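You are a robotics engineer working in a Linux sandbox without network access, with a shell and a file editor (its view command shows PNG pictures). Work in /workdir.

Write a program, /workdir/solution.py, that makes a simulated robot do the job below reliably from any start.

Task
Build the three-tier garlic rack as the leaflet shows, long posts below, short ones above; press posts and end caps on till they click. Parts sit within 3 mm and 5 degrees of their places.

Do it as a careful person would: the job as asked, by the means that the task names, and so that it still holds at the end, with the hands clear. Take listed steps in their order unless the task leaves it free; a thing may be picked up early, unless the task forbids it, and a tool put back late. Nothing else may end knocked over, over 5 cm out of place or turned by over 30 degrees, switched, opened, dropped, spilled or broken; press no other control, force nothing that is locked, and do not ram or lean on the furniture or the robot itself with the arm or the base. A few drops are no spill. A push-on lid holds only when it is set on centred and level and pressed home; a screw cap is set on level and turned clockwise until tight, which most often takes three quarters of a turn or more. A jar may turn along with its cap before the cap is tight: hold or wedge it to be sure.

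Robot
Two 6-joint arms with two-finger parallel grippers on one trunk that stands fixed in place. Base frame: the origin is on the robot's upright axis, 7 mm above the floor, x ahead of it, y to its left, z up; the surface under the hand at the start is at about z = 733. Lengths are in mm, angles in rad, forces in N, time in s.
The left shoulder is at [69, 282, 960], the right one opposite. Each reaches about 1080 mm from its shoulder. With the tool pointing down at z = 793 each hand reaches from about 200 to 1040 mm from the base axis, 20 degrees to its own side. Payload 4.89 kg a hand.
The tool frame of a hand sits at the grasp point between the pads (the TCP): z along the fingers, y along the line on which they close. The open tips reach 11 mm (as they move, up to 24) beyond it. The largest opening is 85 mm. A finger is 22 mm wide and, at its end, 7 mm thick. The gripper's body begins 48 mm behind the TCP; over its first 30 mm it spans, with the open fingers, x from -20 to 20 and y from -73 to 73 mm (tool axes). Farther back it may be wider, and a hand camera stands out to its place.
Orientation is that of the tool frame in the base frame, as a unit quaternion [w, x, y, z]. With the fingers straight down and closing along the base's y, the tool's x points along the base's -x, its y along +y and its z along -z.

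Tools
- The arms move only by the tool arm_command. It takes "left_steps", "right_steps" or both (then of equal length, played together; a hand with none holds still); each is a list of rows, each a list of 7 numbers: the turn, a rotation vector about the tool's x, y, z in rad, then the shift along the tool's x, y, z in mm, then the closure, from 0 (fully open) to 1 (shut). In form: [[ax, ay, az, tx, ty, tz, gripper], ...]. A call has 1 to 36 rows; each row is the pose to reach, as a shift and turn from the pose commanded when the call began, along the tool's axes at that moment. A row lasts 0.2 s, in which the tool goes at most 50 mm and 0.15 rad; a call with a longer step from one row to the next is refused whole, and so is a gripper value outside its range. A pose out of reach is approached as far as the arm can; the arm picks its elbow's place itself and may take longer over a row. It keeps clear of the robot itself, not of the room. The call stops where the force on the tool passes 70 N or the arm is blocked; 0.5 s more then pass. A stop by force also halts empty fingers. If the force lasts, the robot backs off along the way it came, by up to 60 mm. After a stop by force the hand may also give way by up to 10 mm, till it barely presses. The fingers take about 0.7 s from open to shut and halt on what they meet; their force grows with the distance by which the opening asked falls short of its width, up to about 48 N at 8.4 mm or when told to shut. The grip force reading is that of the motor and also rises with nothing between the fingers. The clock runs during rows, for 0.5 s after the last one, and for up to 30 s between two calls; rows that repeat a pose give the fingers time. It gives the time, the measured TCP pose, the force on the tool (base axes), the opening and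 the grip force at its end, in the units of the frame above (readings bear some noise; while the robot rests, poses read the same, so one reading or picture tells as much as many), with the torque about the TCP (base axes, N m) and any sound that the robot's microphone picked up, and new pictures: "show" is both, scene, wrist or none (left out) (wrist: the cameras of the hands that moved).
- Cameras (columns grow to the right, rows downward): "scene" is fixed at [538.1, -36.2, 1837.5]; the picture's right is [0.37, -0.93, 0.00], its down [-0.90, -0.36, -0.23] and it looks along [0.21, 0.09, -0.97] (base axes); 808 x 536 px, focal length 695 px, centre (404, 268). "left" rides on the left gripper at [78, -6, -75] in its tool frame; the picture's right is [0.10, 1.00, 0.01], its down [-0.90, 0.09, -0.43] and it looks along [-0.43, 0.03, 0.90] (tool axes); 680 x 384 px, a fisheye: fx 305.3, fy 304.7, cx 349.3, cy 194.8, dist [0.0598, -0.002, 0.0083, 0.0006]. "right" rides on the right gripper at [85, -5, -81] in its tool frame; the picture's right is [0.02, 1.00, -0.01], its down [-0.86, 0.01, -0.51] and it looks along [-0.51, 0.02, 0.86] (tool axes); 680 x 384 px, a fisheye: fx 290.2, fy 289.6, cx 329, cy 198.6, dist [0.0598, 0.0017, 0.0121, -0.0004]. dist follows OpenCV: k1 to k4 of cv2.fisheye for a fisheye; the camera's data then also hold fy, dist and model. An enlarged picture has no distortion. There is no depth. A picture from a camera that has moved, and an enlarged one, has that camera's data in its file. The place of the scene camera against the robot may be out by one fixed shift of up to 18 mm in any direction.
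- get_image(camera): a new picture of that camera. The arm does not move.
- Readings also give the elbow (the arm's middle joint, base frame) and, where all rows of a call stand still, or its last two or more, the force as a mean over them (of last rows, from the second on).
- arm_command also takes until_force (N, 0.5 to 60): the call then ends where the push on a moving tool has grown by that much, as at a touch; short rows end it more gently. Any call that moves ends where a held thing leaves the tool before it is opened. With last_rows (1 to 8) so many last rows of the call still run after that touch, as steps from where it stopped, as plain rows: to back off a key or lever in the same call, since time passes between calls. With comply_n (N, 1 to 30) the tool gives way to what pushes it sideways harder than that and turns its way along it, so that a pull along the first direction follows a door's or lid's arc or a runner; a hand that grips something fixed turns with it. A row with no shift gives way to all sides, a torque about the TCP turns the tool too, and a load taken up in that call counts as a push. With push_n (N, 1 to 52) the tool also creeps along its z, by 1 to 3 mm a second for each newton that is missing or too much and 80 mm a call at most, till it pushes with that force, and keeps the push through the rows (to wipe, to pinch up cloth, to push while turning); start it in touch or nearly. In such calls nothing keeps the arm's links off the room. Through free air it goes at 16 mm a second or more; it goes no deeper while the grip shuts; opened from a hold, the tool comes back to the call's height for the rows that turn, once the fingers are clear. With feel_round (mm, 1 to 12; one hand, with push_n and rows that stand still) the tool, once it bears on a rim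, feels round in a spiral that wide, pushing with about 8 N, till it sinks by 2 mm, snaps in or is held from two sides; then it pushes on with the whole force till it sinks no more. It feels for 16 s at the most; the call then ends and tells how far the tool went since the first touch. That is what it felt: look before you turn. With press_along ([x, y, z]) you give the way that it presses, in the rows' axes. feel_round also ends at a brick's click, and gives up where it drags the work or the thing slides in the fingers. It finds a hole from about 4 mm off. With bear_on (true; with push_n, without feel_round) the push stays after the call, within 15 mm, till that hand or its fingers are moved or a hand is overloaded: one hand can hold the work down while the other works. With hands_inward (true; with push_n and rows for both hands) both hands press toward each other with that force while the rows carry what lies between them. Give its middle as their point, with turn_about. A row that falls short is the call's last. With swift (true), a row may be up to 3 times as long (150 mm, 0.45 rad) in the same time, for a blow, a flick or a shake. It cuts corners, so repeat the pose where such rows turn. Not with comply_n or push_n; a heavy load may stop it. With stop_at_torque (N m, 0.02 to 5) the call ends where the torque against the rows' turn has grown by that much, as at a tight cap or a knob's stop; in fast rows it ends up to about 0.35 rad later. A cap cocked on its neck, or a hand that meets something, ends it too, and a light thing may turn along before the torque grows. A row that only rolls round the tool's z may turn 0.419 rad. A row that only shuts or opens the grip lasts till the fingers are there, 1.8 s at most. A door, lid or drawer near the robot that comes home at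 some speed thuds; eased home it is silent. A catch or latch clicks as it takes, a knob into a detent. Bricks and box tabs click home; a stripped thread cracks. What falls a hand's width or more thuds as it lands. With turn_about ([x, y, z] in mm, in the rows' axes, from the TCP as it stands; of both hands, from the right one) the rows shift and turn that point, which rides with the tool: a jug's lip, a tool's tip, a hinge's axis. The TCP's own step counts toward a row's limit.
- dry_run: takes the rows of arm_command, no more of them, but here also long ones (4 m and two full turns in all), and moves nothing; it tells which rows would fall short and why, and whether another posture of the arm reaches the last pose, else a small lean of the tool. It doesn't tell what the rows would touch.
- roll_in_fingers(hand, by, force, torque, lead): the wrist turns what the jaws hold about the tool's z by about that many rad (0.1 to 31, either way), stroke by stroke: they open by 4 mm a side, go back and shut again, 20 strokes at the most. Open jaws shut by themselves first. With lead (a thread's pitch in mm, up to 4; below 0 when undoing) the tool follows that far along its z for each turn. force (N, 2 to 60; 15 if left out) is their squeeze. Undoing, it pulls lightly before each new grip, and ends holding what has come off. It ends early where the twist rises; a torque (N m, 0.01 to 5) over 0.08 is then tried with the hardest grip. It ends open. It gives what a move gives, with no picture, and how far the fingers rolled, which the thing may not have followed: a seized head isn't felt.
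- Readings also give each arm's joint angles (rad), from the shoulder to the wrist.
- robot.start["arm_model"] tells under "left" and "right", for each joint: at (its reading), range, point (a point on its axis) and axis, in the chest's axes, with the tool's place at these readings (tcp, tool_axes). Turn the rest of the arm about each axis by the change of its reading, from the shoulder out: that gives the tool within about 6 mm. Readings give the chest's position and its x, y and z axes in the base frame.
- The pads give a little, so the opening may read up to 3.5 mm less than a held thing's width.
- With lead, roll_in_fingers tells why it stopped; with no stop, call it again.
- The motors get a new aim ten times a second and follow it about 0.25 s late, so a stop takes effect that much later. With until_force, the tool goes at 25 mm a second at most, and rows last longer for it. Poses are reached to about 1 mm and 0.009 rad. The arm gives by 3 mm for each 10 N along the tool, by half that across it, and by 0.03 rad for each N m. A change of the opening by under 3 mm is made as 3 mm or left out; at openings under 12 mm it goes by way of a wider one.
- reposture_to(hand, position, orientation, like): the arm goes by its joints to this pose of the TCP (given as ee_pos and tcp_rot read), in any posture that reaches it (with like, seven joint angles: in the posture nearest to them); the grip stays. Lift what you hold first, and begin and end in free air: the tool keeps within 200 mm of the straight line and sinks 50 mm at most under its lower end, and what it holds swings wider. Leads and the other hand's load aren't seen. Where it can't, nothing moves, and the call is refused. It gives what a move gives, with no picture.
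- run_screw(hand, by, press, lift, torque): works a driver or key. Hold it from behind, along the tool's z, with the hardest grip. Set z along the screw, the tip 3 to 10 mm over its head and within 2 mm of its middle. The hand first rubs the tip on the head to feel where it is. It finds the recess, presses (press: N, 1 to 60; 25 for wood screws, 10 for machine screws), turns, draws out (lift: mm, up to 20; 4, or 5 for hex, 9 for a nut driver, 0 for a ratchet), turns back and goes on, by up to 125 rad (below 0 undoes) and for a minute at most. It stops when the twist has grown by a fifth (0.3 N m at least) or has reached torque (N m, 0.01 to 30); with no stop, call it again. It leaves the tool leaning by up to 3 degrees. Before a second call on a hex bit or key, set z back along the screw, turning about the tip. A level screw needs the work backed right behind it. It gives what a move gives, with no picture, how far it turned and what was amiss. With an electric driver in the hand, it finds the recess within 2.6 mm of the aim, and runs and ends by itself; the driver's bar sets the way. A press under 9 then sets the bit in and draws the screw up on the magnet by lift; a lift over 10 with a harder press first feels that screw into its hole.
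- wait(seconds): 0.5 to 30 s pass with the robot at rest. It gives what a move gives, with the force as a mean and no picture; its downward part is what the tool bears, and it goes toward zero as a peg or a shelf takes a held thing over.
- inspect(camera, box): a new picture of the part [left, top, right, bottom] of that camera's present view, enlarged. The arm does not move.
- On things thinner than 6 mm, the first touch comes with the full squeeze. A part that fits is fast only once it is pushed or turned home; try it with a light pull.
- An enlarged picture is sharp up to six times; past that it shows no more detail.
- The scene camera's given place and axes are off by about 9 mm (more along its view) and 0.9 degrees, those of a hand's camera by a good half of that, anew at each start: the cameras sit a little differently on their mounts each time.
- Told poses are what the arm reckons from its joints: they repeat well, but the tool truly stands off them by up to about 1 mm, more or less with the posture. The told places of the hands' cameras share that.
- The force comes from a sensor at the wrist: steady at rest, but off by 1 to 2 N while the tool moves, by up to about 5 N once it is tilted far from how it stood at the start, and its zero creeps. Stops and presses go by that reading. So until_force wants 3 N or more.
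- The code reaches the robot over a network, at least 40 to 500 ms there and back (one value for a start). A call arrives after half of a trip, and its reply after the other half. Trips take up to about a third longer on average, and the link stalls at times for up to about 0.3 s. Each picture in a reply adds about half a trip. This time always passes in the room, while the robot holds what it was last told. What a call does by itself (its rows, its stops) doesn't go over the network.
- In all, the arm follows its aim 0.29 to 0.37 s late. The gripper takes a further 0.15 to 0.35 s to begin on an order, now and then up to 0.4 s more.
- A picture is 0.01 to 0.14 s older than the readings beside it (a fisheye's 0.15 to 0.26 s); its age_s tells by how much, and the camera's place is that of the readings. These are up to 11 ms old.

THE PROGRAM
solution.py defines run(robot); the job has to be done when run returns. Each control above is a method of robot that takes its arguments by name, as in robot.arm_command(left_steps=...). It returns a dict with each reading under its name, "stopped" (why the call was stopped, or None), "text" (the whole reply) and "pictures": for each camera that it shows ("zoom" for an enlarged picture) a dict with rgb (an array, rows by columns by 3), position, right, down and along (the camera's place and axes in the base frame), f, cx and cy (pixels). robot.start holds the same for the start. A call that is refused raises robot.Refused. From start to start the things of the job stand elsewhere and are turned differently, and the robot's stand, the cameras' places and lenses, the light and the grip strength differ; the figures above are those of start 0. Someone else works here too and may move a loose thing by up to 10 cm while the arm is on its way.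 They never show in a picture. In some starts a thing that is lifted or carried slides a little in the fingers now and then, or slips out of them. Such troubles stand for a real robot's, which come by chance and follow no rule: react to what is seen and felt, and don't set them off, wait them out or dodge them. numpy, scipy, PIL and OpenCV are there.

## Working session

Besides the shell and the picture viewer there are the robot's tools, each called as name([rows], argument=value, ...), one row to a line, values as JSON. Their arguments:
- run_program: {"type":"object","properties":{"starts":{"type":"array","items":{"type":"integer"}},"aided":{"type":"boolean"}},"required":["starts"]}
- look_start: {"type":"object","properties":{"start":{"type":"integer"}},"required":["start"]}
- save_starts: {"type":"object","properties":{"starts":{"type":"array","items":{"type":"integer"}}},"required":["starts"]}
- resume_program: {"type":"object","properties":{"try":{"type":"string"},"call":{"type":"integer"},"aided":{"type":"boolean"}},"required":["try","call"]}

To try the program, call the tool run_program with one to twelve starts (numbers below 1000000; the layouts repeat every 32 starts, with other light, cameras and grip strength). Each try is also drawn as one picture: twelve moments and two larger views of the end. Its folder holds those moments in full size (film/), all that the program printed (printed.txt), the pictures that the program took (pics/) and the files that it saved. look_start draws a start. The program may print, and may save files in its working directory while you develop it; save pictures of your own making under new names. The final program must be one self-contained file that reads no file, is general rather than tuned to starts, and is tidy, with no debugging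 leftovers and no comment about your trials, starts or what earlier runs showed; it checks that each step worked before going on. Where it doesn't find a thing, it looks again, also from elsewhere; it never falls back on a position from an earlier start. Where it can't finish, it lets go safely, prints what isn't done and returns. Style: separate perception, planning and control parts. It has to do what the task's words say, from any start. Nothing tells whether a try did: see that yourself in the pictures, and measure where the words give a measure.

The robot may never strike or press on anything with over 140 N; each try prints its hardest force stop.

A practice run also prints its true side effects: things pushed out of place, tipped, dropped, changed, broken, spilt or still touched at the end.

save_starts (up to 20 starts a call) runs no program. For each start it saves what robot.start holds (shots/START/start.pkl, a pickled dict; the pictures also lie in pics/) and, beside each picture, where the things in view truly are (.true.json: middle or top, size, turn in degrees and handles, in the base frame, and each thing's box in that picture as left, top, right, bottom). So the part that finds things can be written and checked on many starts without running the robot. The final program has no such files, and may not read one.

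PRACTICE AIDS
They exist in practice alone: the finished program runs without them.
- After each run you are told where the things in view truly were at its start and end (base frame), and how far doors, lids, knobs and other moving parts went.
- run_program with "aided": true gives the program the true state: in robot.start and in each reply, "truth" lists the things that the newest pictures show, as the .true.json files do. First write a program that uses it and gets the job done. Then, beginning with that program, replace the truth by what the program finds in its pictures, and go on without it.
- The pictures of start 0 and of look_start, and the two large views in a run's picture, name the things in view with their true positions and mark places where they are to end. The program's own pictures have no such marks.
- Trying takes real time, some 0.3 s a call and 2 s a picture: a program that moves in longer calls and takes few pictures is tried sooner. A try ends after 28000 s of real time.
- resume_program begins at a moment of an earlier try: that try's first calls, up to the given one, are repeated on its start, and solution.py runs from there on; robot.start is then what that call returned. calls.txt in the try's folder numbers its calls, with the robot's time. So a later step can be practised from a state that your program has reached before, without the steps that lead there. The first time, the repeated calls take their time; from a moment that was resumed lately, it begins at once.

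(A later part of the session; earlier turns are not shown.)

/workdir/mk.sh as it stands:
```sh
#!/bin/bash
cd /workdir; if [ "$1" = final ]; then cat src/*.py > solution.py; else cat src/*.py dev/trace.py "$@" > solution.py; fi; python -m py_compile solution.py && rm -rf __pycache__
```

```bash
cd /workdir && sed -n 340,405p src/a_model.py; sed -n 1,12p src/b_fit.py; cat src/e_plan.py
```

```text
        for colour, kind in zip(order, PARTS):
            basket = Thing("basket", foot, site.axes, site.scale, colour)
            parts = [Thing(kind, basket.to_world([*corner, BOSS_HEIGHT]), site.axes, site.scale)
                     for corner in CORNERS * [PITCH_X / 2, PITCH_Y / 2]]
            self.steps += [[basket], parts]
            foot = foot + (basket.body_height + parts[0].body_height) * UP
        self.base = self.steps[0][0]
        self.places = [place for step in self.steps for place in step]

    def open_places(self):
        """The empty places of the first step that isn't done."""
        steps = ([place for place in step if place not in self.built] for step in self.steps)
        return next((step for step in steps if step), [])

    def step_of(self, thing):
        return next(step for step in self.steps if step[0].name == thing.name)

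    def built_before(self, thing):
        """What stands of the rack when this thing's turn comes."""
        earlier = self.places[:self.places.index(self.step_of(thing)[0])]
        return earlier + [place for place in self.built if place not in earlier]

    def top(self):
        """The highest basket that is built in, and the parts on it."""
        return self.built[max(i for i, place in enumerate(self.built) if place.kind == "basket"):]

    def follow(self, place, seen):
        """Shifts the rack and turns it about the upright so that one of its baskets is where it is seen."""
        way = place.move_onto(seen)[:3, 0]
        spin = yawed(np.arctan2(way[1], way[0]))
        move = pose_of(seen.position - spin @ place.position, spin)
        for member in self.places:
            member.pose = move @ member.pose


@dataclass
class World:
    """What is known of the table and the things on it."""
    ground: float
    scale: float
    loose: list
    leaflet: Thing = None
    order: list = None
    outline: np.ndarray = None
    rack: Rack = None

    @property
    def things(self):
        return [*self.loose, *(self.rack.built if self.rack else []), *([self.leaflet] if self.leaflet else [])]

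    @property
    def middle(self):
        """The point on the table round which the things lie."""
        if self.rack:
            return self.rack.base.position
        places = sorted((thing.position for thing in self.loose if thing.kind == "basket"), key=lambda place: place[1])
        return min(places[1:-1] or places, key=lambda place: abs(place[1]), default=[*WORK_AREA.mean(0), self.ground])

    def basket(self, colour):
        """The loose basket of this colour, or None."""
        return next((thing for thing in self.loose if thing.colour == colour), None)

    def inset(self, points):
        """How far points lie inside the part of the table that is known to bear things."""
        return -(points[..., :2] @ self.outline[:, :2].T + self.outline[:, 2]).max(-1)

# ======================================================================================
# Perception: pictures, and fitting the shapes to their edges
# ======================================================================================

HUES = {"green": (135, 32, 0.36), "yellow": (46, 17, 0.55), "red": (0, 22, 0.6)}  # middle, spread, saturation
TINTS = {"green": (-0.8, 1.0, -0.2), "yellow": (0.2, 0.8, -1.0), "red": (0.9, -1.0, -0.2)}

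# How far a fit may shift (x, y, z), turn (about them) and grow a thing, as standard deviations.
ON_TABLE = np.array([30, 30, 1e-3, 1e-6, 1e-6, 0.3, 1e-7])
ANY_SIZE = np.array([30, 30, 1e-3, 1e-6, 1e-6, 0.3, 0.1])
NUDGED = np.array([1.0, 1.0, 0.7, 0.003, 0.003, 0.008, 1e-7])
SLID = np.array([10, 0.5, 10, 0.005, 0.2, 0.005, 1e-7])  # between the pads, in the tool's axes

# ======================================================================================
# Planning: reach, clearance, grasps and routes
# ======================================================================================

PAD_HALF, TIP_OPEN = 11.0, 11.0
TIP_GAP = 3.0  # left between the fingertips and whatever a part rests on
HEADROOM = 115.0  # a travelling hand stays this far above the table, and so above any loose thing
SIGHTING_HEIGHT = 32.0
END_ON = -0.72  # held at this angle, a part shows the hand's camera only its end
PARK = np.array([480.0, 520.0, 1080.0])
DOWNWARD = np.diag([-1.0, 1.0, -1.0])


class Kinematics:
    """An arm with its elbow up, as the robot's own model describes it."""

    def __init__(self, model, chest, camera):
        points, axes = np.array(model["point"]) + chest, np.array(model["axis"])
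        self.base, self.camera = points[0], camera
        self.upper, self.fore = np.linalg.norm(np.cross(points[[3, 4]] - points[[1, 3]], axes[1]), axis=1)
        self.offset = (points[5] - points[0]) @ axes[1]
        self.neck = abs((points[6] - points[5]) @ axes[5])
        self.hand = (model["tcp"] + chest - points[5]) @ model["tool_axes"][2]

    def _wrist(self, position, pointing):
        """The wrist's middle, the pitch axis, the neck's direction and the forearm's end."""
        wrist = position - self.hand * pointing
        x, y, _ = np.moveaxis(wrist - self.base, -1, 0)
        pan = np.arctan2(y, x) - np.arcsin(self.offset / np.maximum(np.hypot(x, y), 200))
        pitch = np.stack([-np.sin(pan), np.cos(pan), 0 * pan], -1)
        neck = unit(np.cross(pointing, pitch))
        return wrist, pitch, neck, wrist - self.neck * neck - self.offset * pitch

    def slack(self, position, pointing):
        """How much farther the arm could stretch."""
        return self.upper + self.fore - np.linalg.norm(self._wrist(position, pointing)[3] - self.base, axis=-1)

    def roll(self, pose):
        neck = self._wrist(pose[..., :3, 3], pose[..., :3, 2])[2]
        return np.arctan2(np.sum(neck * pose[..., :3, 1], -1), -np.sum(neck * pose[..., :3, 0], -1))

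    def strain(self, pose):
        """Zero for easy poses, about one at the limits of the arm and infinite beyond them."""
        position, pointing = pose[..., :3, 3], pose[..., :3, 2]
        sideways = np.abs(np.sum(self._wrist(position, pointing)[1] * pointing, -1))
        slack = self.slack(position, pointing)
        shares = np.clip([(25 - slack) / 21, (slack - 450) / 80, (np.abs(self.roll(pose)) - 2.6) / 0.42,
                          (sideways - 0.6) / 0.28], 0, None)
        return np.where(shares.max(0) > 1, np.inf, np.sum(shares ** 2, axis=0))

    def between(self, start, goal, shares, bulge=(0, 0, 0)):
        """Poses on a bowed line along which the last joint turns evenly, and so stays in its range."""
        shares = shares[:, None]
        mixed = start + shares[..., None] * (goal - start)
        position, pointing = mixed[:, :3, 3] + 4 * shares * (1 - shares) * bulge, unit(mixed[:, :3, 2])
        roll = self.roll(start) + shares * (self.roll(goal) - self.roll(start))
        neck = self._wrist(position, pointing)[2]
        x = -neck * np.cos(roll) - np.cross(pointing, neck) * np.sin(roll)
        return pose_of(position, np.stack([x, np.cross(pointing, x), pointing], -1))

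    def hand_balls(self, opening):
        """Centres (in the tool frame) and radii of balls that fill the gripper and its camera."""
        half, drop = opening / 2, finger_drop(opening)
        finger = [(x, half + 3.75, z + drop, 4.2) for x in (-7.5, 0, 7.5) for z in (7.5, -2, -12)]
        finger += [(x, half + 9, z + drop, 7.5) for x in (-5, 5) for z in (-12, -22)]
        finger += [(x, half + y, -36 + drop, 13.5) for x in (-7, 7) for y in (12, 22)]
        finger += [(0, 42 + half / 4, z, 23) for z in (-58, -85)]
        balls = np.array([*finger, *(np.array(finger) * [1, -1, 1, 1]), (*self.camera[:3, 3], 27), (60, 0, -112, 24),
                          (-52, 0, -115, 30), *((0, 0, z, 46) for z in (-100, -135, -175, -215, -255))])
        return balls[:, :3], balls[:, 3]

    def balls(self, pose, centres, radii):
        """Balls given in the tool frame, joined by those of wrist and forearm, in the base frame."""
        wrist, pitch, neck, end = self._wrist(pose[..., :3, 3], pose[..., :3, 2])
        span = np.linalg.norm(end - self.base, axis=-1, keepdims=True)
        way, along = (end - self.base) / span, (span ** 2 + self.upper ** 2 - self.fore ** 2) / (2 * span)
        elbow = self.base + along * way + np.sqrt(np.maximum(self.upper ** 2 - along ** 2, 0)) * np.cross(way, pitch)
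        links = [wrist - length * neck for length in (50, 115)]
        links += [end + share * self.offset * pitch for share in (-0.15, 0.25, 0.6)]
        links += [end + share * (elbow - end) for share in np.arange(1, 9) / 8]
        return np.concatenate([placed(pose, centres), np.stack(links, -2)], -2), np.append(radii, [54.0] * len(links))


def clearance(centres, radii, obstacles, most=30.0):
    """Least gap between each set of balls (..., balls, 3) and the obstacles."""
    points, radii = centres.reshape(-1, 3), np.broadcast_to(radii, centres.shape[:-1]).ravel()
    gaps = np.full(len(points), float(most))
    for obstacle in obstacles:
        near = np.sum((points - obstacle.middle) ** 2, axis=1) < (obstacle.reach + radii + most) ** 2
        if near.any():
            gaps[near] = np.minimum(gaps[near], obstacle.distance(points[near]) - radii[near])
    return gaps.reshape(centres.shape[:-1]).min(-1)


def solids(things, ground):
    """The things as obstacles. What overhangs is filled in down to the table, so it's always safe to rise."""
    filled = list(things)
    for thing in things:
        depth = (thing.position[2] - ground) / thing.scale
        if thing.kind == "basket" and depth > 20:
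            box = [-PITCH_X / 2, -PITCH_Y / 2, -depth], [PITCH_X / 2, PITCH_Y / 2, 0]
            filled.append(Thing("filling", thing.position, thing.axes, thing.scale, shape=Shape(boxes=[box])))
    return filled


def lean_cost(lean):
    """What a leaning grasp costs; one is as much as carrying a thing once more."""
    return np.abs(lean / np.radians(45)) ** 3 + 0.05 * np.abs(lean)


@dataclass
class Grasp:
    pose: np.ndarray  # of the tool, in the thing's frame
    width: float
    opening: float
    cost: float


def pinch(point, pointing, closing, depth, width, spare, cost, aside=0.0):
    """The grasp that has a point of a thing between the pads, this deep from their tips."""
    axes = np.column_stack([np.cross(closing, pointing), closing, pointing])
    position = point - axes @ [aside, 0, TIP_OPEN + finger_drop(width) - depth]
    return Grasp(pose_of(position, axes), width, min(width + spare, 85.0), cost)


def basket_grasps(basket):
    """Pinches of a wall, with the hand leaning along it."""
    grasps = []
    for out, half, play, cost in (([0, 1, 0], PITCH_Y / 2, 35, 0.0), ([1, 0, 0], PITCH_X / 2, 18, 0.15)):
        out, along = np.array(out), np.cross(out, UP)
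        for lean in np.radians(np.arange(-50, 51, 10)):
            height = FLOOR_TOP + 5 + 17 * np.cos(lean) + PAD_HALF * abs(np.sin(lean))
            grasps += [pinch(basket.scale * (half * out + shift * along) + height * UP,
                             np.sin(lean) * along - np.cos(lean) * UP, flip * out, 17, 2 * WALL_HALF * basket.scale,
                             22, cost + abs(shift) / 150 + lean_cost(lean))
                       for shift in (-play, 0, play) for flip in (-1, 1)]
    return grasps


def part_grasps(part):
    """Pinches across a post or cap, at various angles to its axis; a short one that lies also by its ends."""
    length, lying = part.scale * part.shape.high[2], abs(part.axis[2]) < 0.9
    angles = range(0, 51, 10) if part.upright else range(40, 141, 10) if lying else (130, 140)
    grasps = []
    for angle in np.radians(sorted({sign * angle for angle in angles for sign in (-1, 1)})):
        across, along = abs(np.sin(angle)), abs(np.cos(angle))
        if part.upright:
            depth, cost = 7.0 if part.kind == "cap" else 19.5, lean_cost(angle)
        else:
            depth, cost = (part.radius - TIP_GAP - PAD_HALF * along) / across, 0.3 * along
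        height = max(TIP_GAP + depth * along + PAD_HALF * across, part.body_height - (20 if lying else 14))
        cost += 0.4 * np.exp(-(np.sin(angle - END_ON) / 0.25) ** 2)
        grasps.append(pinch((height if part.axis[2] > -0.9 else length - height) * UP,
                            [np.sin(angle), 0, -np.cos(angle)], [0, 1, 0], depth, 2 * part.radius, 16, cost))
    if lying and part.kind == "short post":
        grasps += [pinch(length / 2 * UP, turn([skew, 0, 0]) @ yawed(lean)[:, 0], flip * turn([skew, 0, 0]) @ UP,
                         4.5, length, 20, 2 + abs(skew), 6.5 * flip * np.sign(-lean))
                   for lean in np.radians([-50, -25, 0, 25, 50]) for skew in (-0.2, 0, 0.2) for flip in (-1, 1)]
    return grasps


def grasps_of(thing):
    return basket_grasps(thing) if thing.kind == "basket" else part_grasps(thing)


def hover_pose(pose, ground):
    """The pose over a grasp from which the hand sees the thing and is clear of it."""
    return shifted(pose, np.maximum(55, ground + HEADROOM + 15 - pose[..., 2, 3:]) * UP)


def pressing_pose(part, pose):
    """With the tool turned as in the pose: where its shut fingertips touch a cap's top or a post's shoulder."""
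    width, top = (0.0, CAP_HEIGHT * part.scale) if part.kind == "cap" else (2 * PEG_RADIUS, part.body_height)
    lean = -pose[2, 0]
    edge = [PAD_HALF * np.clip(lean / 0.1, -1, 1), 0, TIP_OPEN + finger_drop(width) - 6 * lean ** 12]
    return pose_of(part.position + top * UP - pose[:3, :3] @ edge, pose[:3, :3])


def grasp_options(arm, thing, grasps, obstacles, ground, failed=()):
    """For each grasp, the best tool pose among those that the thing's symmetry allows, and its cost."""
    spins = np.linspace(0, 2 * np.pi, 2 if thing.kind == "basket" else 24, endpoint=False)
    poses = thing.pose @ pose_of([0, 0, 0], yawed(spins)) @ np.array([grasp.pose for grasp in grasps])[:, None]
    lift = max(40, ground + HEADROOM + 10 - thing.position[2])
    costs = np.maximum(arm.strain(poses), arm.strain(shifted(poses, lift * UP))) + 0.02 * np.abs(arm.roll(poses))
    costs += 3 * np.clip(poses[..., 2, 2] + 0.6, 0, None)
    for pose in failed:
        costs += 0.8 * (np.linalg.norm((poses - pose) * [2, 2, 2, 0.03], axis=(-2, -1)) < 1.5)
    reached = np.isfinite(costs)
    if obstacles and reached.any():
        hands = {opening: arm.hand_balls(opening) for opening in {grasp.opening for grasp in grasps}}
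        own = np.array([hands[grasp.opening][0] for grasp in grasps])[np.nonzero(reached)[0]]
        centres, radii = arm.balls(poses[reached], own, hands[grasps[0].opening][1])
        gaps = clearance(centres, radii, obstacles, 14)
        free = (gaps > 1) & (clearance(centres, radii, [thing], 2) > 1)
        free &= np.all(centres[..., 2] - 1.2 * radii > ground + 0.5, axis=-1)
        costs[reached] += np.where(free, (1 - gaps / 14) ** 2, np.inf)
    best = np.arange(len(grasps)), costs.argmin(1)
    return poses[best], costs[best]


def find_route(arm, start, goal, body, obstacles, ground):
    """Three legs (from, to, bulge): straight up, across in the clear and straight down. None if there are none."""
    def clear(poses, margin):
        centres, radii = arm.balls(poses, *body)
        high = np.all(centres[..., 2] - radii > ground + HEADROOM - 16 + margin, axis=-1)
        return high & (clearance(centres, radii, obstacles, margin + 1) > margin)

    def landings(end, margin):
        column = shifted(end, np.outer(np.arange(0, 400, 8), UP))
        column = column[:1 + np.cumprod(np.isfinite(arm.strain(column[1:]))).sum()]
        return column[clear(column, margin)]

    inward = unit((arm.base - (start[:3, 3] + goal[:3, 3]) / 2) * [1, 1, 0])
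    aside = unit(np.cross(goal[:3, 3] - start[:3, 3], UP))
    bulges = [length * way + rise * UP for way in (inward, aside, -aside) for length in (0, 60, 130, 220)
              for rise in (0, 25, 70) if length or way is inward]
    for margin in (16, 7, 2):
        ends, choices = [landings(end, margin) for end in (start, goal)], {}
        for level in np.arange(ground, ground + 700, 32) if all(map(len, ends)) else ():
            up, down = (column[np.argmin(np.abs(column[:, 2, 3] - level))] for column in ends)
            span = np.linalg.norm(up[:3, 3] - down[:3, 3])
            for index, bulge in enumerate(bulges):
                choices[up[2, 3] + down[2, 3] + np.hypot(span, 2.5 * np.linalg.norm(bulge)), index] = up, down, bulge
        for _, (up, down, bulge) in sorted(choices.items(), key=lambda choice: choice[0]):
            poses = arm.between(up, down, np.linspace(0, 1, 42)[1:-1], bulge)
            if np.isfinite(arm.strain(poses)).all() and clear(poses[2::5], margin).all() and clear(poses, margin).all():
                return [(start, up, 0 * UP), (up, down, bulge), (down, goal, 0 * UP)]
    return None


def park_pose(arm, eye):
    """A pose out of the other arm's way in which the arm hides little of the table from the eye."""
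    shifts = np.array([(x, y, 0) for x in (0, -90, -180) for y in (0, -150, -300)])
    poses = pose_of((PARK + shifts) * [1, np.sign(arm.base[1]), 1], DOWNWARD)
    table = level_grid(WORK_AREA + [[150], [-100]], TABLE_GUESS, 40).reshape(-1, 3)
    hidden = [np.isfinite(Balls(*arm.balls(pose, *arm.hand_balls(85))).first_hit(eye, table)).mean() for pose in poses]
    return poses[np.argmin(hidden + np.linalg.norm(shifts, axis=1) / 5000 + 0.05 * arm.strain(poses))]


def viewing_pose(arm, eye, aim, heading, obstacles, ground):
    """A tool pose whose camera, facing the heading, looks at the aim from as near to the eye as the arm gets."""
    inward = unit((arm.base - eye) * [1, 1, 0])
    shifts = np.array([pull * inward + rise * UP for pull in range(0, 400, 15) for rise in range(0, 250, 30)])
    along = unit(aim - eye - shifts)
    right = unit(np.cross(yawed(heading)[:, 0], along))
    poses = pose_of(eye + shifts, np.stack([right, np.cross(along, right), along], -1)) @ np.linalg.inv(arm.camera)
    centres, radii = arm.balls(poses, *arm.hand_balls(85))
    good = (arm.strain(poses) < 0.6) & (clearance(centres, radii, obstacles) > 25)
    good &= np.all(centres[..., 2] - radii > ground + HEADROOM + 20, axis=-1)
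    return poses[good][np.argmin(np.linalg.norm(shifts[good], axis=1))] if good.any() else None


def sighting_pose(arm, place, goal, body, watched, obstacles):
    """A tool pose a little above the place, and aside if need be, that shows the watched things past the held one."""
    ring = yawed(np.radians(np.arange(0, 360, 30)))[:, :, 0]
    shifts = SIGHTING_HEIGHT * UP + np.vstack([0 * UP, 45 * ring, 90 * ring, 135 * ring, 180 * ring])
    poses = pose_of(place[:3, 3] + shifts[:, None], yawed([0, -0.7, 0.7]) @ place[:3, :3]).reshape(-1, 4, 4)
    if not watched or goal.kind != "basket":
        return poses[0]
    good = np.isfinite(arm.strain(poses)) & (clearance(*arm.balls(poses, *body), obstacles) > 10)
    scores = np.full(len(poses), -np.inf)
    for i in np.flatnonzero(good):
        camera = poses[i] @ arm.camera
        blockers = [goal.copy(poses[i] @ np.linalg.inv(place)),
                    Thing("fingers", poses[i][:3, 3], poses[i][:3, :3], shape=finger_shape(4, 1))]
        shares = []
        for thing in watched:
            points = thing.to_world(thing.shape.edges(thing.to_own(camera[:3, 3]))[0])
            local = placed(np.linalg.inv(camera), points)
            seen = np.all(np.abs(local[:, :2]) < [0.95, 0.7] * local[:, 2:], axis=1)
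            shares.append(np.mean(seen & np.all([b.first_hit(camera[:3, 3], points) > 1 for b in blockers], axis=0)))
        scores[i] = shares[0] + np.mean(shares[1:]) - blockers[0].gap_to(goal) / 1200 - 0.3 * arm.strain(poses[i])
    return poses[np.argmax(scores)]


# ======================================================================================
# Planning: where to build and what to carry next
# ======================================================================================

DETOUR = 1.6  # cost of setting a thing down on the way
SITE_GAP = 25.0  # kept free round the place of the bottom basket


@dataclass
class Carry:
    """One hand takes a thing and puts it where the goal is."""
    side: str
    thing: Thing
    goal: Thing
    grasp: Grasp
    pick: np.ndarray
    place: np.ndarray
    cost: float


def cost_of(carry):
    return carry.cost if carry else np.inf


class Planner:
    def __init__(self, arms, world):
        self.arms, self.world = arms, world
        self.failed = []  # tool poses that didn't work, and are avoided from then on
        self._options = {}

    def _carry(self, thing, goal, standing):
        """The best way to carry a thing to a goal among the standing things, or None."""
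        grasps, best = grasps_of(thing), None
        others = tuple(other for other in standing if other is not thing)
        for side, arm in self.arms.items():
            ends = []
            for end in (thing, goal):
                key = side, end, round(thing.axis[2]), others
                if key not in self._options:
                    obstacles = solids(others, self.world.ground)
                    self._options[key] = grasp_options(arm, end, grasps, obstacles, self.world.ground, self.failed)
                if not np.isfinite(self._options[key][1]).any():
                    break
                ends.append(self._options[key])
            else:
                (picks, pick_costs), (places, place_costs) = ends
                costs = pick_costs + place_costs + [grasp.cost for grasp in grasps]
                i = np.argmin(costs)
                if costs[i] < cost_of(best):
                    best = Carry(side, thing, goal, grasps[i], picks[i], places[i], costs[i])
        return best

    def _reach_costs(self, things):
        """For each thing and arm, the cost of the least lean with which the arm gets over the thing."""
        points = np.array([thing.to_world(thing.shape.high * UP) + 25 * UP for thing in things])
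        points[:, 2] = np.maximum(points[:, 2], self.world.ground + HEADROOM + 60)
        leans, costs = np.radians(np.arange(0, 51, 5))[:, None, None], []
        for arm in self.arms.values():
            pointing = np.sin(leans) * unit((points - arm.base) * [1, 1, 0]) - np.cos(leans) * UP
            costs.append(np.where(arm.slack(points, pointing) > 18, lean_cost(leans[..., 0]), 20.0).min(0))
        return np.transpose(costs)

    def _in_the_way(self, site):
        return [thing for thing in self.world.loose
                if thing.name != site.name and clearance(*thing.balls(), [site]) < SITE_GAP]

    def choose_site(self):
        """The rack, laid out where the bottom basket stands unless a place in easier reach is worth the moving."""
        world = self.world
        baskets = [world.basket(colour) for colour in world.order]
        picks = {kind: self._reach_costs([thing for thing in world.loose if thing.kind == kind]) for kind in PARTS}

        def rough_cost(rack):
            total = 0.0
            for step in rack.steps[1::2]:
                seats = self._reach_costs(step)
                costs = np.minimum(np.maximum(picks[step[0].kind][:, None], seats).min(2), seats.min(1) + DETOUR)
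                total += costs[linear_sum_assignment(costs)].sum()
            return total

        racks = [(0.0, Rack(baskets[0], world.order))]
        for spot in level_grid([[600, -200], [1000, 201]], world.ground, 25).reshape(-1, 3):
            for yaw in np.radians(np.arange(0, 180, 30)):
                site = Thing("basket", spot, yawed(yaw), world.scale, world.order[0])
                if world.inset(site.balls()[0]).min() > 15 and clearance(
                        *site.balls(), solids([*baskets[1:], world.leaflet], world.ground), 60) > 50:
                    racks.append((DETOUR + len(self._in_the_way(site)), Rack(site, world.order)))
        best, least = racks[0][1], np.inf
        for cost, rack in sorted(((cost + rough_cost(rack), rack) for cost, rack in racks), key=lambda pair: pair[0]):
            if cost >= least:
                break
            for basket in baskets[rack is racks[0][1]:]:
                standing = [*rack.built_before(basket), *baskets[1:], world.leaflet]
                cost += min(cost_of(self._carry(basket, rack.step_of(basket)[0], standing)), 20.0)
            if cost < least:
                best, least = rack, cost
        return best

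    def _later(self, thing):
        """What will stand on the table when it is this thing's turn."""
        built = self.world.rack.built_before(thing)
        used = {place.name for place in built} - {thing.name}
        return [*built, *(other for other in self.world.loose if other.name not in used), self.world.leaflet]

    def _free_places(self, thing, postures):
        """Places on the table for a thing in the given postures: roomy, handy ones first, and well spread."""
        world = self.world
        others = solids([other for other in [*world.things, world.rack.base] if other is not thing], world.ground)
        spots = level_grid(WORK_AREA, 0, 15).reshape(-1, 3)
        spots, places = spots[world.inset(spots) > 5], []
        for posture in postures:
            centres, radii = posture.balls()
            gaps = clearance(centres + spots[:, None], radii, others, 55)
            good = (gaps > SITE_GAP + 5) & (world.inset(centres + spots[:, None]).min(1) > 5)
            copies = [Thing(thing.kind, posture.position + spot, posture.axes, thing.scale, thing.colour)
                      for spot in spots[good]]
            if copies:
                reach = np.sort(self._reach_costs(copies), axis=1)
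                costs = reach[:, 0] + 0.2 * np.minimum(reach[:, 1], 1.5) - gaps[good] / 60
                costs += np.linalg.norm((spots[good] - thing.middle)[:, :2], axis=1) / 1500
                places += [(cost, posture, copy) for cost, copy in zip(costs, copies)]
        chosen = []
        for _, posture, place in sorted(places, key=lambda entry: entry[0]):
            if all(posture is not other or np.linalg.norm(place.position - near.position) > 40 for other, near in chosen):
                chosen.append((posture, place))
                if len(chosen) == 24:
                    break
        return [place for _, place in chosen]

    def _set_aside(self, thing, seats):
        """A carry to a free place from which the thing can go to one of the seats, or at least be stood up."""
        world = self.world
        later = [other for other in self._later(thing) if other is not thing]
        yaws = np.radians(np.arange(0, 180, 30)) if thing.kind == "basket" else [0.0]
        standing = [Thing(thing.kind, world.ground * UP, yawed(yaw), thing.scale) for yaw in yaws]
        choices = []
        for rank, place in enumerate(self._free_places(thing, standing)):
            carry = self._carry(thing, place, world.things)
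            if carry:
                onward = min(cost_of(self._carry(place, seat, later)) for seat in seats)
                choices.append((carry.cost + 0.02 * rank + (onward if thing.upright else min(onward, 10)), carry))
        if not choices and not thing.upright and thing.kind != "basket":
            lying = [lying_part(thing.kind, [0, 0], heading, world.ground, thing.scale)
                     for heading in np.radians([135, 180, 225])]
            for rank, place in enumerate(self._free_places(thing, lying)):
                carry = self._carry(thing, place, world.things)
                stood = Thing(thing.kind, [*place.middle[:2], world.ground], scale=thing.scale)
                others = [other for other in world.things if other is not thing]
                choices.append((cost_of(carry) + 0.02 * rank + cost_of(self._carry(place, stood, others)), carry))
        cost, carry = min(choices, key=lambda choice: choice[0], default=(np.inf, None))
        return (carry, cost) if np.isfinite(cost) else (None, np.inf)

    def _boxed_in(self):
        """The parts that no hand could take once the rack has grown beside them."""
        return [thing for thing in self.world.loose
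                if thing.kind in PARTS and not self._carry(thing, thing, self._later(thing))]

    def next_carry(self, last_side):
        """What to do next, or None if no way is found."""
        world, self._options = self.world, {}
        seats = world.rack.open_places()
        hindrances = [] if world.rack.built else self._in_the_way(world.rack.base)
        for thing in hindrances or (self._boxed_in() if world.rack.built else []):
            carry = self._set_aside(thing, world.rack.step_of(thing))[0]
            if carry:
                return carry
        things = [thing for thing in world.loose if thing.name == seats[0].name]
        if hindrances or not things:
            return None
        carries = [[self._carry(thing, seat, world.things) for seat in seats] for thing in things]
        for carry in sum(carries, []):
            if carry and carry.thing.gap_to(carry.goal) < 4 * SEATED:
                return carry
        costs = np.array([[cost_of(carry) for carry in row] for row in carries])
        pairs = list(zip(*linear_sum_assignment(np.minimum(costs, 4.0))))
        hardness = self._reach_costs(seats).min(1)
        pairs.sort(key=lambda pair: (costs[pair] > 2.5, -hardness[pair[1]]
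                                     - 0.1 * (getattr(carries[pair[0]][pair[1]], "side", None) == last_side)))
        for row, column in pairs:
            direct = carries[row][column]
            detour, cost = self._set_aside(things[row], [seats[column]]) if cost_of(direct) > 2.5 else (None, np.inf)
            if direct or detour:
                return detour if cost + 1 < cost_of(direct) else direct
        return None
```

```bash
cd /workdir && cat src/f_control.py src/g_job.py; cat dev/trace.py
```

```text
# ======================================================================================
# Control: one arm
# ======================================================================================

FULL_OPENING = 85.0
ROW_SHIFT, ROW_TURN = 47.0, 0.14
TOUCH = 6.0
PRESSES = (20.0, 32.0, 43.0, 53.0, 60.0)
STIFFNESS = 2.1  # N for each mm that the arm is told to go on against something


class Setback(Exception):
    """A step didn't go as planned; the table has to be looked at again."""


class Arm:
    """Moves one arm, and keeps track of its pose, of what it holds and of the clicks that it makes."""

    def __init__(self, robot, side, corrections):
        self.robot, self.side, self.corrections = robot, side, corrections
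        self.clicks = 0
        self._note(robot.start)
        self.opening = self._held_width = self.width
        self.held = self.hold = None
        self.lens = robot.start["pictures"][side]
        camera = pose_of(self.lens["position"], np.column_stack([self.lens[k] for k in ("right", "down", "along")]))
        self.kinematics = Kinematics(robot.start["arm_model"][side], np.array(robot.start["chest position"]),
                                     np.linalg.inv(self.pose) @ camera)
        self.home = park_pose(self.kinematics, np.array(robot.start["pictures"]["scene"]["position"]))

    def _note(self, reply):
        w, x, y, z = reply[f"{self.side}_tcp_rot"]
        self.pose = pose_of(reply[f"{self.side}_ee_pos"], Rotation.from_quat([x, y, z, w]).as_matrix())
        self.width, self.force = reply[f"{self.side}_grip_width"], np.array(reply[f"{self.side}_force"])
        self.clicks += any(sound in str(reply.get("heard")) for sound in ("snap", "click"))

    def _send(self, poses, openings=None, **options):
        """Runs through the poses, one a row; returns why it was stopped, if it was."""
        openings = [self.opening] * len(poses) if openings is None else openings
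        origin, rows, stopped = self.pose, [], None
        for count, (pose, self.opening) in enumerate(zip(poses, openings), 1):
            step = np.linalg.inv(origin) @ pose
            rows.append([*turn_vector(step[:3, :3]), *step[:3, 3], np.clip(1 - self.opening / FULL_OPENING, 0, 1)])
            if count == len(poses) or len(rows) == 36 or np.linalg.norm(rows[-1][:3]) > 2.7:
                try:
                    reply = self.robot.arm_command(**{f"{self.side}_steps": np.array(rows).tolist()}, **options)
                except self.robot.Refused as refusal:
                    raise Setback(f"a move was refused ({refusal})") from refusal
                self._note(reply)
                origin, rows, stopped = pose, [], reply["stopped"]
                if stopped:
                    break
        if self.held:
            self.held.pose = self.pose @ self.hold
            if self.width < max(0.6 * self._held_width, self._held_width - 15):
                thing, self.held = self.held, None
                raise Setback(f"the {thing.name} slipped out of the fingers")
        return stopped

    def _leg(self, start, goal, bulge=(0, 0, 0)):
        """Poses that ease out of the start and into the goal, no farther apart than a row allows."""
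        for count in range(1, 200):
            poses = self.kinematics.between(start, goal, (1 - np.cos(np.linspace(0, np.pi, count + 1))) / 2, bulge)
            steps = np.linalg.inv(poses[:-1]) @ poses[1:]
            sizes = np.maximum(np.linalg.norm(steps[:, :3, 3], axis=1) / ROW_SHIFT,
                               np.linalg.norm(turn_vector(steps[:, :3, :3]), axis=1) / ROW_TURN)
            if sizes.max() < 1 and sizes[-1] < 0.3:
                break
        return list(poses[1:])

    def _arrive(self, poses, openings=None):
        stopped = self._send(poses, openings)
        if not stopped and 3 < np.linalg.norm(self.offset(poses[-1])) < 25:
            stopped = self._send(self._leg(self.pose, poses[-1]) + poses[-1:])
        if stopped or np.linalg.norm(self.offset(poses[-1])) > 5:
            raise Setback(f"the {self.side} hand didn't get there ({stopped or 'out of reach'})")

    def body(self):
        """Balls, in the tool frame, of the hand and what it holds."""
        centres, radii = self.kinematics.hand_balls(self.width)
        if self.held:
            more, sizes = self.held.balls()
            return np.vstack([centres, placed(np.linalg.inv(self.pose), more)]), np.append(radii, sizes)
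        return centres, radii

    def as_obstacle(self):
        return Balls(*self.kinematics.balls(self.pose, *self.body()))

    def offset(self, pose):
        """Where the tool is, from where it would be in this pose."""
        return self.pose[:3, 3] - pose[:3, 3]

    def above(self, pose):
        return self.offset(pose)[2]

    def travel(self, goal, obstacles, ground, opening=None):
        """Goes up, across and down to the goal; the fingers take the new opening once they are up."""
        route = find_route(self.kinematics, self.pose, goal, self.body(), obstacles, ground)
        if route is None:
            raise Setback(f"there is no clear way for the {self.side} hand")
        up, across, down = (self._leg(*leg) for leg in route)
        rest = across + down + [goal] * 2
        self._arrive(up + rest, [self.opening] * len(up) + [opening or self.opening] * len(rest))

    def go(self, *goals):
        """Short, straight moves."""
        legs = [self._leg(start, goal) for start, goal in zip((self.pose, *goals), goals)]
        self._arrive(sum(legs, []) + [goals[-1]])

    def feel_to(self, goal):
        """Moves slowly toward the goal till it is there or touches something; returns whether it touched."""
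        count = int(np.clip(np.linalg.norm(self.offset(goal)) / 4.5, 1, 34)) + 1
        poses = self.kinematics.between(self.pose, goal, np.arange(1, count + 1) / count)
        return bool(self._send([*poses, goal], until_force=TOUCH))

    def feel_round(self):
        """Circles what it holds on top of a peg till it sinks onto it, and eases off."""
        self._send([self.pose] * 3, push_n=2 * TOUCH, feel_round=4, press_along=(-UP @ self.pose[:3, :3]).tolist())
        self._nudge(max(self.force[2] - 2, 0) / STIFFNESS * UP)

    def _nudge(self, shift):
        return self._send([shifted(self.pose, share * shift) for share in (1 / 3, 2 / 3, 1, 1)])

    def press(self, give):
        """Presses straight down, ever harder, till something clicks or the hand has sunk this far; then eases off."""
        start, rest, clicks, total = self.pose, self.force, self.clicks, np.zeros(3)
        for force in PRESSES:
            bend = self.offset(start) - (self.force - rest) / STIFFNESS
            shift = -np.append(np.clip(bend[:2], -1.5, 1.5), (force - self.force[2]) / STIFFNESS)
            if self._nudge(shift):
                return
            total += shift
            if self.clicks > clicks or self.above(start) < -give:
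                break
        self._nudge(self.above(start) * UP - total)

    def set_fingers(self, opening):
        self.held = None
        self._send([self.pose] * 2, [opening] * 2)

    def take(self, thing, grasp, pose):
        """Shuts the fingers at about the grasp's pose; returns whether they hold something as wide as the thing."""
        self.set_fingers(0.0)
        if not max(grasp.width - 3.5, 0.6 * grasp.width) < self.width < grasp.width + 3.5:
            self.set_fingers(grasp.opening)
            return False
        miss = np.linalg.inv(self.pose) @ pose
        between_pads = pose_of(miss[:3, 3] * [1, 0, 1], turn(turn_vector(miss[:3, :3]) * [0, 1, 0]))
        thing.pose = self.pose @ between_pads @ np.linalg.inv(grasp.pose)
        self.held, self._held_width = thing, self.width
        self.note_hold()
        return True

    def note_hold(self):
        self.hold = np.linalg.inv(self.pose) @ self.held.pose

    def look(self, points):
        """An enlarged view, by the hand's camera, that takes in the points."""
        local = placed(np.linalg.inv(self.pose @ self.kinematics.camera), points)
        angle = angle_between(local, UP)[:, None]
        angle = angle * (1 + self.lens["dist"][0] * angle ** 2)
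        pixels = [self.lens["cx"], self.lens["cy"]] + self.lens["f"] * angle * unit(local[:, :2])
        rows, columns = self.lens["rgb"].shape[:2]
        low, high = np.array([0.15 * columns, 0]), np.array([0.85 * columns, rows])
        box = [*np.clip(pixels.min(0) - 10, low, high - 60), *np.clip(pixels.max(0) + 10, low + 60, high)]
        picture = self.robot.inspect(camera=self.side, box=[int(edge) for edge in box])["pictures"]["zoom"]
        fingers = Thing("fingers", self.pose[:3, 3], self.pose[:3, :3], shape=finger_shape(round(self.width), 1))
        return View(self.side, picture, self.corrections[self.side], [fingers])


# ======================================================================================
# Control: the job
# ======================================================================================

PATIENCE = 8  # setbacks in a row, with nothing built in between, before the job is given up
MOST_CARRIES = 45

# Camera place, aim (both from the middle of the things, y toward the arm's own side) and heading in degrees.
SURVEYS = ((((-160, 130, 440), (-100, 130, 25), 0), ((-175, 100, 245), (0, 0, 25), -30),
            ((15, 0, 325), (0, 0, 25), -165)),
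           (((-60, 330, 420), (0, 200, 0), -100), ((-20, 60, 480), (130, 100, 0), -150)),
           (((-330, 200, 330), (-150, 60, 0), -30), ((-250, 300, 450), (100, 300, 100), 0)))


class Job:
    """Builds the rack one carry at a time; after any setback it surveys the table anew and goes on from there."""

    def __init__(self, robot):
        self.robot = robot
        self.corrections = {camera: np.zeros(6) for camera in ("scene", *SIDES)}
        self.arms = {side: Arm(robot, side, self.corrections) for side in SIDES}
        self.world = World(TABLE_GUESS, 1.0, [])
        self.planner = self.carry = None
        self.unclicked = set()

    @property
    def ground(self):
        return self.world.ground

    def obstacles(self, arm):
        others = [other.as_obstacle() for other in self.arms.values() if other is not arm]
        return solids(self.world.things, self.ground) + others

    def has_room(self, arm, pose):
        hand = arm.kinematics.balls(pose, *arm.kinematics.hand_balls(arm.width))
        return np.isfinite(arm.kinematics.strain(pose)) and clearance(*hand, self.obstacles(arm)) > -1

    def travel(self, arm, goal, opening=None):
        arm.travel(goal, self.obstacles(arm), self.ground, opening)

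    def park(self, but=None):
        for arm in self.arms.values():
            if arm is not but and np.linalg.norm(arm.offset(arm.home)) > 15:
                self.travel(arm, arm.home)

    # ---- Surveys

    def scene_view(self):
        self.park()
        rows, columns = self.robot.start["pictures"]["scene"]["rgb"].shape[:2]
        picture = self.robot.inspect(camera="scene", box=[0, 0, columns, rows])["pictures"]["zoom"]
        return View("scene", picture, self.corrections["scene"], [arm.as_obstacle() for arm in self.arms.values()])

    def hand_views(self, stations):
        views, middle = [], self.world.middle
        for arm in self.arms.values():
            self.park(but=arm)
            mirror = np.array([1, np.sign(arm.kinematics.base[1]), 1])
            for eye, aim, heading in stations:
                pose = viewing_pose(arm.kinematics, middle + eye * mirror, middle + aim * mirror,
                                    np.radians(heading) * mirror[1], self.obstacles(arm), self.ground)
                if pose is not None:
                    with suppress(Setback):
                        self.travel(arm, pose, FULL_OPENING)
                        views.append(arm.look(placed(pose @ arm.kinematics.camera, np.c_[225 * CORNERS, [300] * 4])))
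        return views

    def first_survey(self):
        """Finds the things, reads the leaflet and calibrates the cameras; looks from more places if it has to."""
        views = [self.scene_view()]
        self.world = rough_world(views[0])
        for stations in SURVEYS:
            views += self.hand_views(stations)
            self.world = first_world(views, self.corrections) or self.world
            if not missing(self.world):
                self.planner = Planner({side: arm.kinematics for side, arm in self.arms.items()}, self.world)
                return
        raise Setback(f"not found: {', '.join(missing(self.world))}")

    def survey(self):
        """Finds out where everything is now; looks from more places if something is missing."""
        views = [self.scene_view()]
        for stations in SURVEYS:
            views += self.hand_views(stations)
            take_stock(self.world, views)
            if not missing(self.world):
                return

    # ---- The steps of a carry

    def pick(self, arm, carry):
        """Looks at the thing from just above, feels down round it and takes it."""
        world, thing = self.world, carry.thing
        self.travel(arm, hover_pose(carry.pick, self.ground), carry.grasp.opening)
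        expected = thing.copy()
        view = arm.look(thing.surroundings(50))
        if not refit(thing, [view], world, 0.4) or thing.gap_to(expected) > 8:
            raise Setback(f"the {thing.name} isn't where it was")
        for other in world.loose:
            if other is not thing and is_gone(other, view, world.things):
                raise Setback(f"the {other.name} isn't where it was")
        goal = expected.move_onto(thing) @ carry.pick
        if thing.gap_to(expected) > 2:
            arm.go(shifted(goal, arm.above(goal) * UP))
        if arm.feel_to(goal):
            if arm.above(goal) > 3:
                raise Setback(f"the fingers met something on the way to the {thing.name}")
            arm.go(shifted(arm.pose, 2 * UP))
        if not arm.take(thing, carry.grasp, goal):
            raise Setback(f"the fingers didn't close on the {thing.name}")
        world.loose.remove(thing)

    def aim(self, arm, goal, place):
        """Looks at the held thing and at the rack; returns the tool pose at which the thing lies on the goal."""
        world, held = self.world, arm.held
        watched = world.rack.top() if world.rack.built and goal in world.rack.places else []
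        self.travel(arm, sighting_pose(arm.kinematics, place, goal, arm.body(), watched, self.obstacles(arm)))
        sight_held(held, arm.pose, arm.look(held.surroundings(6)))
        arm.note_hold()
        if watched:
            wanted = [goal.surroundings(65)] if goal.kind in PARTS else [member.surroundings(5) for member in watched]
            tilt = sight_rack(world, [arm.look(np.vstack(wanted))], [held])
            if tilt is None:
                raise Setback("the rack isn't where it was")
            goal = goal.copy(pose_of(goal.copy(tilt).position - goal.position, np.eye(3)))
        place = held.move_onto(goal) @ arm.pose
        if not self.has_room(arm, place):
            raise Setback(f"the {held.name} has to be taken anew")
        return place

    def set_down(self, arm, carry):
        """Lowers the held thing onto its goal; the height at which it touches tells whether it got there."""
        place, clicks = carry.place, arm.clicks
        for attempt in range(3):
            place = self.aim(arm, carry.goal, place)
            arm.go(shifted(place, max(arm.above(place), 2 * PEG_HEIGHT) * UP), shifted(place, (PEG_HEIGHT + 5) * UP))
            arm.feel_to(shifted(place, -10 * UP))
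            if attempt and carry.goal in self.world.rack.places and SEATED < arm.above(place) < PEG_HEIGHT + 3:
                arm.feel_round()
            if arm.clicks > clicks or abs(arm.above(place)) < SEATED:
                return
        raise Setback(f"the {carry.thing.name} doesn't go onto its place")

    def press_home(self, arm, carry, clicks):
        """Presses a post or cap till it clicks: in the grip and, if that slips or isn't enough, with the fingertips."""
        part, touch = arm.held.copy(), arm.pose
        arm.held = None
        self.world.loose.append(part)
        try:
            if arm.clicks == clicks:
                arm.press(give=2.5)
            if arm.clicks == clicks:
                arm.set_fingers(carry.grasp.opening)
                over = shifted(pressing_pose(part, touch), 3 * UP)
                arm.go(shifted(arm.pose, -arm.above(over) * UP))
                arm.go(over)
                arm.set_fingers(0.0)
                arm.press(give=9)
        finally:
            arm.set_fingers(carry.grasp.opening)
        if arm.clicks > clicks:
            self.unclicked.discard(carry.goal)
        elif carry.goal not in self.unclicked:
            self.unclicked.add(carry.goal)
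            raise Setback(f"the {part.name} didn't click")
        self.world.loose.remove(part)
        self.world.rack.built.append(carry.goal)
        arm.go(shifted(arm.pose, 2 * PEG_HEIGHT * UP))

    def release(self, arm, carry):
        """Lets go of a thing that needs no pressing, and looks whether it stays."""
        thing = carry.goal.copy()
        arm.set_fingers(carry.grasp.opening)
        self.world.loose.append(thing)
        arm.go(hover_pose(arm.pose, self.ground))
        if not refit(thing, [arm.look(thing.surroundings(30))], self.world) or thing.gap_to(carry.goal) > SEATED:
            raise Setback(f"the {thing.name} doesn't sit where it was put")

    def carry_out(self, carry):
        arm, failed, self.carry = self.arms[carry.side], self.planner.failed, carry
        self.park(but=arm)
        failed.append(carry.pick)
        self.pick(arm, carry)
        failed[-1], clicks = carry.place, arm.clicks
        if carry.thing.kind == "basket" or arm.held.gap_to(carry.goal) > SEATED:
            self.set_down(arm, carry)
        if carry.thing.kind in PARTS and carry.goal in self.world.rack.places:
            self.press_home(arm, carry, clicks)
        else:
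            self.release(arm, carry)
        failed.pop()

    def put_back(self):
        """Sets down what a hand still holds: where it came from or, if there's no way there, straight below."""
        carry = self.carry
        arm = carry and self.arms[carry.side]
        if arm and arm.held:
            with suppress(Setback):
                place = carry.pick @ np.linalg.inv(arm.hold @ carry.grasp.pose)
                self.travel(arm, shifted(place if self.has_room(arm, place) else carry.pick, 30 * UP))
        if arm and arm.held:
            centres, radii = arm.held.balls()
            arm.feel_to(shifted(arm.pose, (self.ground - 15 - (centres[:, 2] - radii).min()) * UP))
            arm.set_fingers(carry.grasp.opening)

    # ---- The whole

    def count_in_basket(self):
        """Counts the basket whose turn it is as built in if it sits in its place."""
        rack = self.world.rack
        for seat in rack.open_places():
            basket = self.world.basket(seat.colour) if seat.kind == "basket" else None
            if basket and basket.gap_to(seat) <= SEATED:
                self.world.loose.remove(basket)
                rack.built.append(seat)

    def build(self):
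        world = self.world
        if not missing(world) and (not world.rack or len(world.rack.built) < 2):
            world.loose += world.rack.built if world.rack else []
            world.rack = self.planner.choose_site()
        for _ in range(MOST_CARRIES):
            self.count_in_basket()
            if not world.rack.open_places():
                return
            carry = self.planner.next_carry(self.carry and self.carry.side)
            if carry is None:
                break
            self.carry_out(carry)
        raise Setback("no way is found to go on")

    def undone(self):
        rack = self.world and self.world.rack
        if not rack:
            return ["the whole rack"]
        return [*(f"a {place.name} isn't on" for place in rack.places if place not in rack.built),
                *(f"a {place.name} didn't click" for place in self.unclicked)]

    def run(self):
        setbacks, before = 0, None
        while setbacks < PATIENCE:
            try:
                self.put_back()
                if self.planner:
                    self.survey()
                else:
                    self.first_survey()
                self.build()
                break
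            except Setback as setback:
                print(f"Looking again: {setback}.")
                setbacks, before = setbacks + 1 if self.undone() == before else 1, self.undone()
        for last_step in (self.put_back, self.park):
            with suppress(Setback):
                last_step()
        print(f"Not done: {'; '.join(self.undone())}." if self.undone() else "The rack is built.")


def run(robot):
    Job(robot).run()

# ---- dev tracing ----
import builtins, pickle, time, traceback
np.set_printoptions(suppress=True, linewidth=200, precision=2)
_log = open('log.txt', 'w')
_st = dict(t=0, truth=[], n=0, views=[], job=None)
def L(*a): builtins.print('[%d %.0f]' % (_st['n'], _st['t']), *a, file=_log, flush=True)
def print(*a): L('PRINT', *a); builtins.print(*a)
class _Robot:
    def __init__(s, r): s.r = r; s.start = r.start; s.Refused = r.Refused
    def arm_command(s, **k):
        o = s.r.arm_command(**k); _st['t'] = o['time_s']; _st['n'] += 1; a = 'left' if 'left_steps' in k else 'right'
        _st['text'] = o['text']; _st.setdefault('w', []).append(o[a + '_grip_width'])
        if 'feel_round' in k: L('  TEXT', repr(o['text'][:500]))
        if o['stopped'] or o.get('heard') or len(k) > 1:
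            L('   cmd', a[0], {x: y for x, y in k.items() if 'steps' not in x and x != 'press_along'}, o[a + '_ee_pos'], 'F', o[a + '_force'], 'w', o[a + '_grip_width'], o.get('heard') or '', (o['stopped'] or '')[:110].replace('the force on the tool changed by as much as was asked; the commanded pose now lies', 'force'))
        return o
    def inspect(s, **k):
        o = s.r.inspect(**k); _st['n'] += 1; _st['truth'] = o.get('truth') or []
        return o
    def __getattr__(s, n): return getattr(s.r, n)
def _err(t):
    c = [x for x in _st['truth'] if t.name in x['name']]
    if not c: return ''
    x = min(c, key=lambda x: np.linalg.norm(t.middle - x['centre']))
    return 'vs truth %s tilt %s' % ((t.middle - x['centre']).round(1), x['tilt'])
def _dump(t): return None if t is None else (t.kind, t.position.copy(), t.axes.copy(), t.scale, t.colour)
_vi = View.__init__
def _vinit(s, camera, picture, correction, blockers=()):
    _vi(s, camera, picture, correction, blockers); j = _st['job']; w = j.world; s.n = _st['n']
    _st['views'].append(dict(n=s.n, cam=camera, pic={k: v for k, v in picture.items() if k != 'rgb'}, corr=correction.copy(), truth=_st['truth'],
        arms={a: (x.pose.copy(), x.width, _dump(x.held)) for a, x in j.arms.items()},
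        balls=[(b.centres, b.radii) for b in blockers if isinstance(b, Balls)],
        world=w and dict(ground=w.ground, scale=w.scale, order=w.order, leaflet=_dump(w.leaflet), loose=[_dump(t) for t in w.loose], outline=w.outline,
                         base=w.rack and _dump(w.rack.base), built=w.rack and [w.rack.places.index(p) for p in w.rack.built])))
    pickle.dump(_st['views'], open('views.pkl', 'wb'))
View.__init__ = _vinit
_refit = refit
def refit(thing, views, world, *a):
    t0 = thing.copy(); r = _refit(thing, views, world, *a)
    if len(views) == 1 or not r:
        L('  refit', thing.name, r, 'd', (thing.position - t0.position).round(1), 'tilt', (1000 * (thing.axis - t0.axis)).round(), 'gap %.1f' % thing.gap_to(t0), 'sup', np.array(support(thing, views, world.things)), _err(thing))
    return r
_sh = sight_held
def sight_held(held, tool, view):
    t0 = held.copy(); _sh(held, tool, view)
    L('  held', held.name, 'SLID' * int(held.gap_to(t0) > 2.5), 'd', (held.position - t0.position).round(1), 'tilt', (1000 * (held.axis - t0.axis)).round(), 'sup', np.array(support(held.copy(shaded=True), [view])), _err(held))
_sr = sight_rack
def sight_rack(world, views, held=()):
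    top = world.rack.top()[0]; t0 = top.copy(); r = _sr(world, views, held); t = top.copy()
    if r is not None: t.pose = r @ t.pose
    L('  rack', r is not None, 'd', (t.position - t0.position).round(1), 'rot', (1000 * turn_vector(t.axes @ t0.axes.T)).round(), 'sup', np.array(support(t, views, [x for x in [*world.things, *held] if x is not top])), _err(top))
    return r
_tk = Arm.take
def _take(s, thing, grasp, pose):
    r = _tk(s, thing, grasp, pose)
    if not r: L('  take failed: widths', _st['w'][-3:], 'wanted %.1f' % grasp.width)
    return r
Arm.take = _take
_nu = Arm._nudge
def _nudge(s, shift):
    r = _nu(s, shift); L('    nudge', shift.round(1), s.pose[:3, 3], 'F', s.force, 'w', s.width); return r
Arm._nudge = _nudge
_pr = Arm.press
def _press(s, give):
    L('  PRESS', 'tips' if give > 5 else 'grip'); return _pr(s, give)
Arm.press = _press
_ar = Arm._arrive
def _arrive(s, poses, openings=None):
    p0 = s.pose
    n0 = _st['n']
    try:
        _ar(s, poses, openings)
    except Setback as e:
        L('  ARRIVE', e, 'from', p0[:3, 3], 'goal', poses[-1][:3, 3], poses[-1][:3, 2], 'at', s.pose[:3, 3], 'slack %.0f roll %.2f' % (s.kinematics.slack(poses[-1][:3, 3], poses[-1][:3, 2]), s.kinematics.roll(poses[-1])), len(poses)); L('  TEXT', repr(_st['text'])); raise
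Arm._arrive = _arrive
_fw = first_world
def first_world(views, corrections):
    t0 = time.process_time(); w = _fw(views, corrections)
    L('first world %.0fs' % (time.process_time() - t0), w and (round(w.ground, 1), round(w.scale * 188, 1), w.order, missing(w)), corrections)
    if w: L('   ', ' | '.join('%s %s %.2f' % (t.name[0], t.middle.round(1), support(t, views, w.things)[0]) for t in w.loose))
    return w
_ts = take_stock
def take_stock(world, views):
    t0 = time.process_time(); old = list(world.loose); _ts(world, views)
    L('stock %.0fs' % (time.process_time() - t0), len(views), 'missing', missing(world), 'new', [(t.name, t.middle.round(), t.axis) for t in world.loose if t not in old] if world.rack else '')
_co = Job.carry_out
def _carry_out(s, c):
    L('CARRY', c.side, c.thing.name, c.thing.middle.round(), '->', c.goal.position.round(), 'seat' if c.goal in s.world.rack.places else 'aside', 'lean %d/%d' % tuple(np.degrees(np.arccos(np.clip(-p[2, 2], -1, 1))).round() for p in (c.pick, c.place)), 'camz %.1f' % c.place[2, 0], 'cost %.1f' % c.cost)
    _co(s, c)
Job.carry_out = _carry_out
_aim = Job.aim
def _aim2(s, arm, *a):
    r = _aim(s, arm, *a); L('  aim', r[:3, 3], 'w', arm.width); return r
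Job.aim = _aim2
def run(robot):
    _st['job'] = Job(_Robot(robot))
    try: _st['job'].run()
    except Exception: L(traceback.format_exc()); raise
```

```bash
cd /workdir && ./mk.sh && awk 'length > 120 {print FILENAME": "FNR}' src/*.py; ls; cat dev/sum.py; cat dev/lg.sh; ls runs* 2>/dev/null | head -30
```

```text
src/e_plan.py: 400
bak
dev
mk.sh
pics
runs
shots
solution.py
src
start0
"""anomalies of traced runs"""
import re,glob,sys,numpy as np
def sh(l): return re.sub(r'stopped in row (\d+).*',r'STOP\1',re.sub(' +',' ',l.strip()).replace('[ ','[').replace(' ]',']').replace('vs truth','vs'))[:170]
for d in sorted(sum((glob.glob('/workdir/runs/%s*'%a) for a in sys.argv[1:]),[])):
    L=open(d+'/log.txt').read().split('\n'); print('==',d.split('/')[-1]); carries=[[]]
    for l in L:
        if 'CARRY' in l: carries.append([])
        carries[-1].append(l)
    tips=0; first=0
    for c in carries:
        out=[]
        if sum(' aim ' in l for l in c)>1: out.append('  RETRY x%d'%sum(' aim ' in l for l in c))
        tips+=any("PRESS tips" in l for l in c)
        for l in c:
            m=re.search(r'sup \[ ?([\d.]+) +([\d.]+)',l)
            if re.search("SLID|PRINT (?!The rack is)|False|ARRIVE(?! the .* slipped)|take failed|Trace|cmd.*thud|force': (52|60)|missing {'",l) or (m and float(m[1])<.72): out.append('  '+sh(l))
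        if out: print(sh(c[0]) if 'CARRY' in c[0] else ''); print('\n'.join(out))
    F=[[float(x) for x in m[1].split()] for m in (re.search(r'nudge.* F \[(.*?)\]',l) for l in L) if m]
    if F: F=np.array(F); print('  tips',tips,'maxF %.0f lat %.1f'%(F[:,2].max(),np.hypot(F[:,0],F[:,1]).max()),'minF %.0f'%F[:,2].min())
#!/bin/bash
# lg.sh run [grep args]  compact log
r=$1; shift
sed -e 's/stopped in row \([0-9]*\) (\(left\|right\) hand): the force on the tool changed.*/STOP\1/' -e "s/{'until_force': \([0-9.]*\)}/uf\1/" -e 's/  */ /g' -e 's/\[ /[/g' -e 's/ \]/]/g' -e 's/vs truth/vs/' /workdir/runs/$r/log.txt | cut -c1-${W:-170} | if [ $# -gt 0 ]; then grep "$@"; else cat; fi
003_start12
004_start0
004_start28
004_start5
005_start0
007_start0
008_start0
009_start0
010_start11
010_start12
010_start13
010_start16
010_start2
010_start3
011_start1
011_start11
011_start12
011_start13
011_start14
011_start18
011_start2
011_start24
011_start27
011_start30
012_start128
012_start131
012_start132
012_start133
012_start134
012_start135
```

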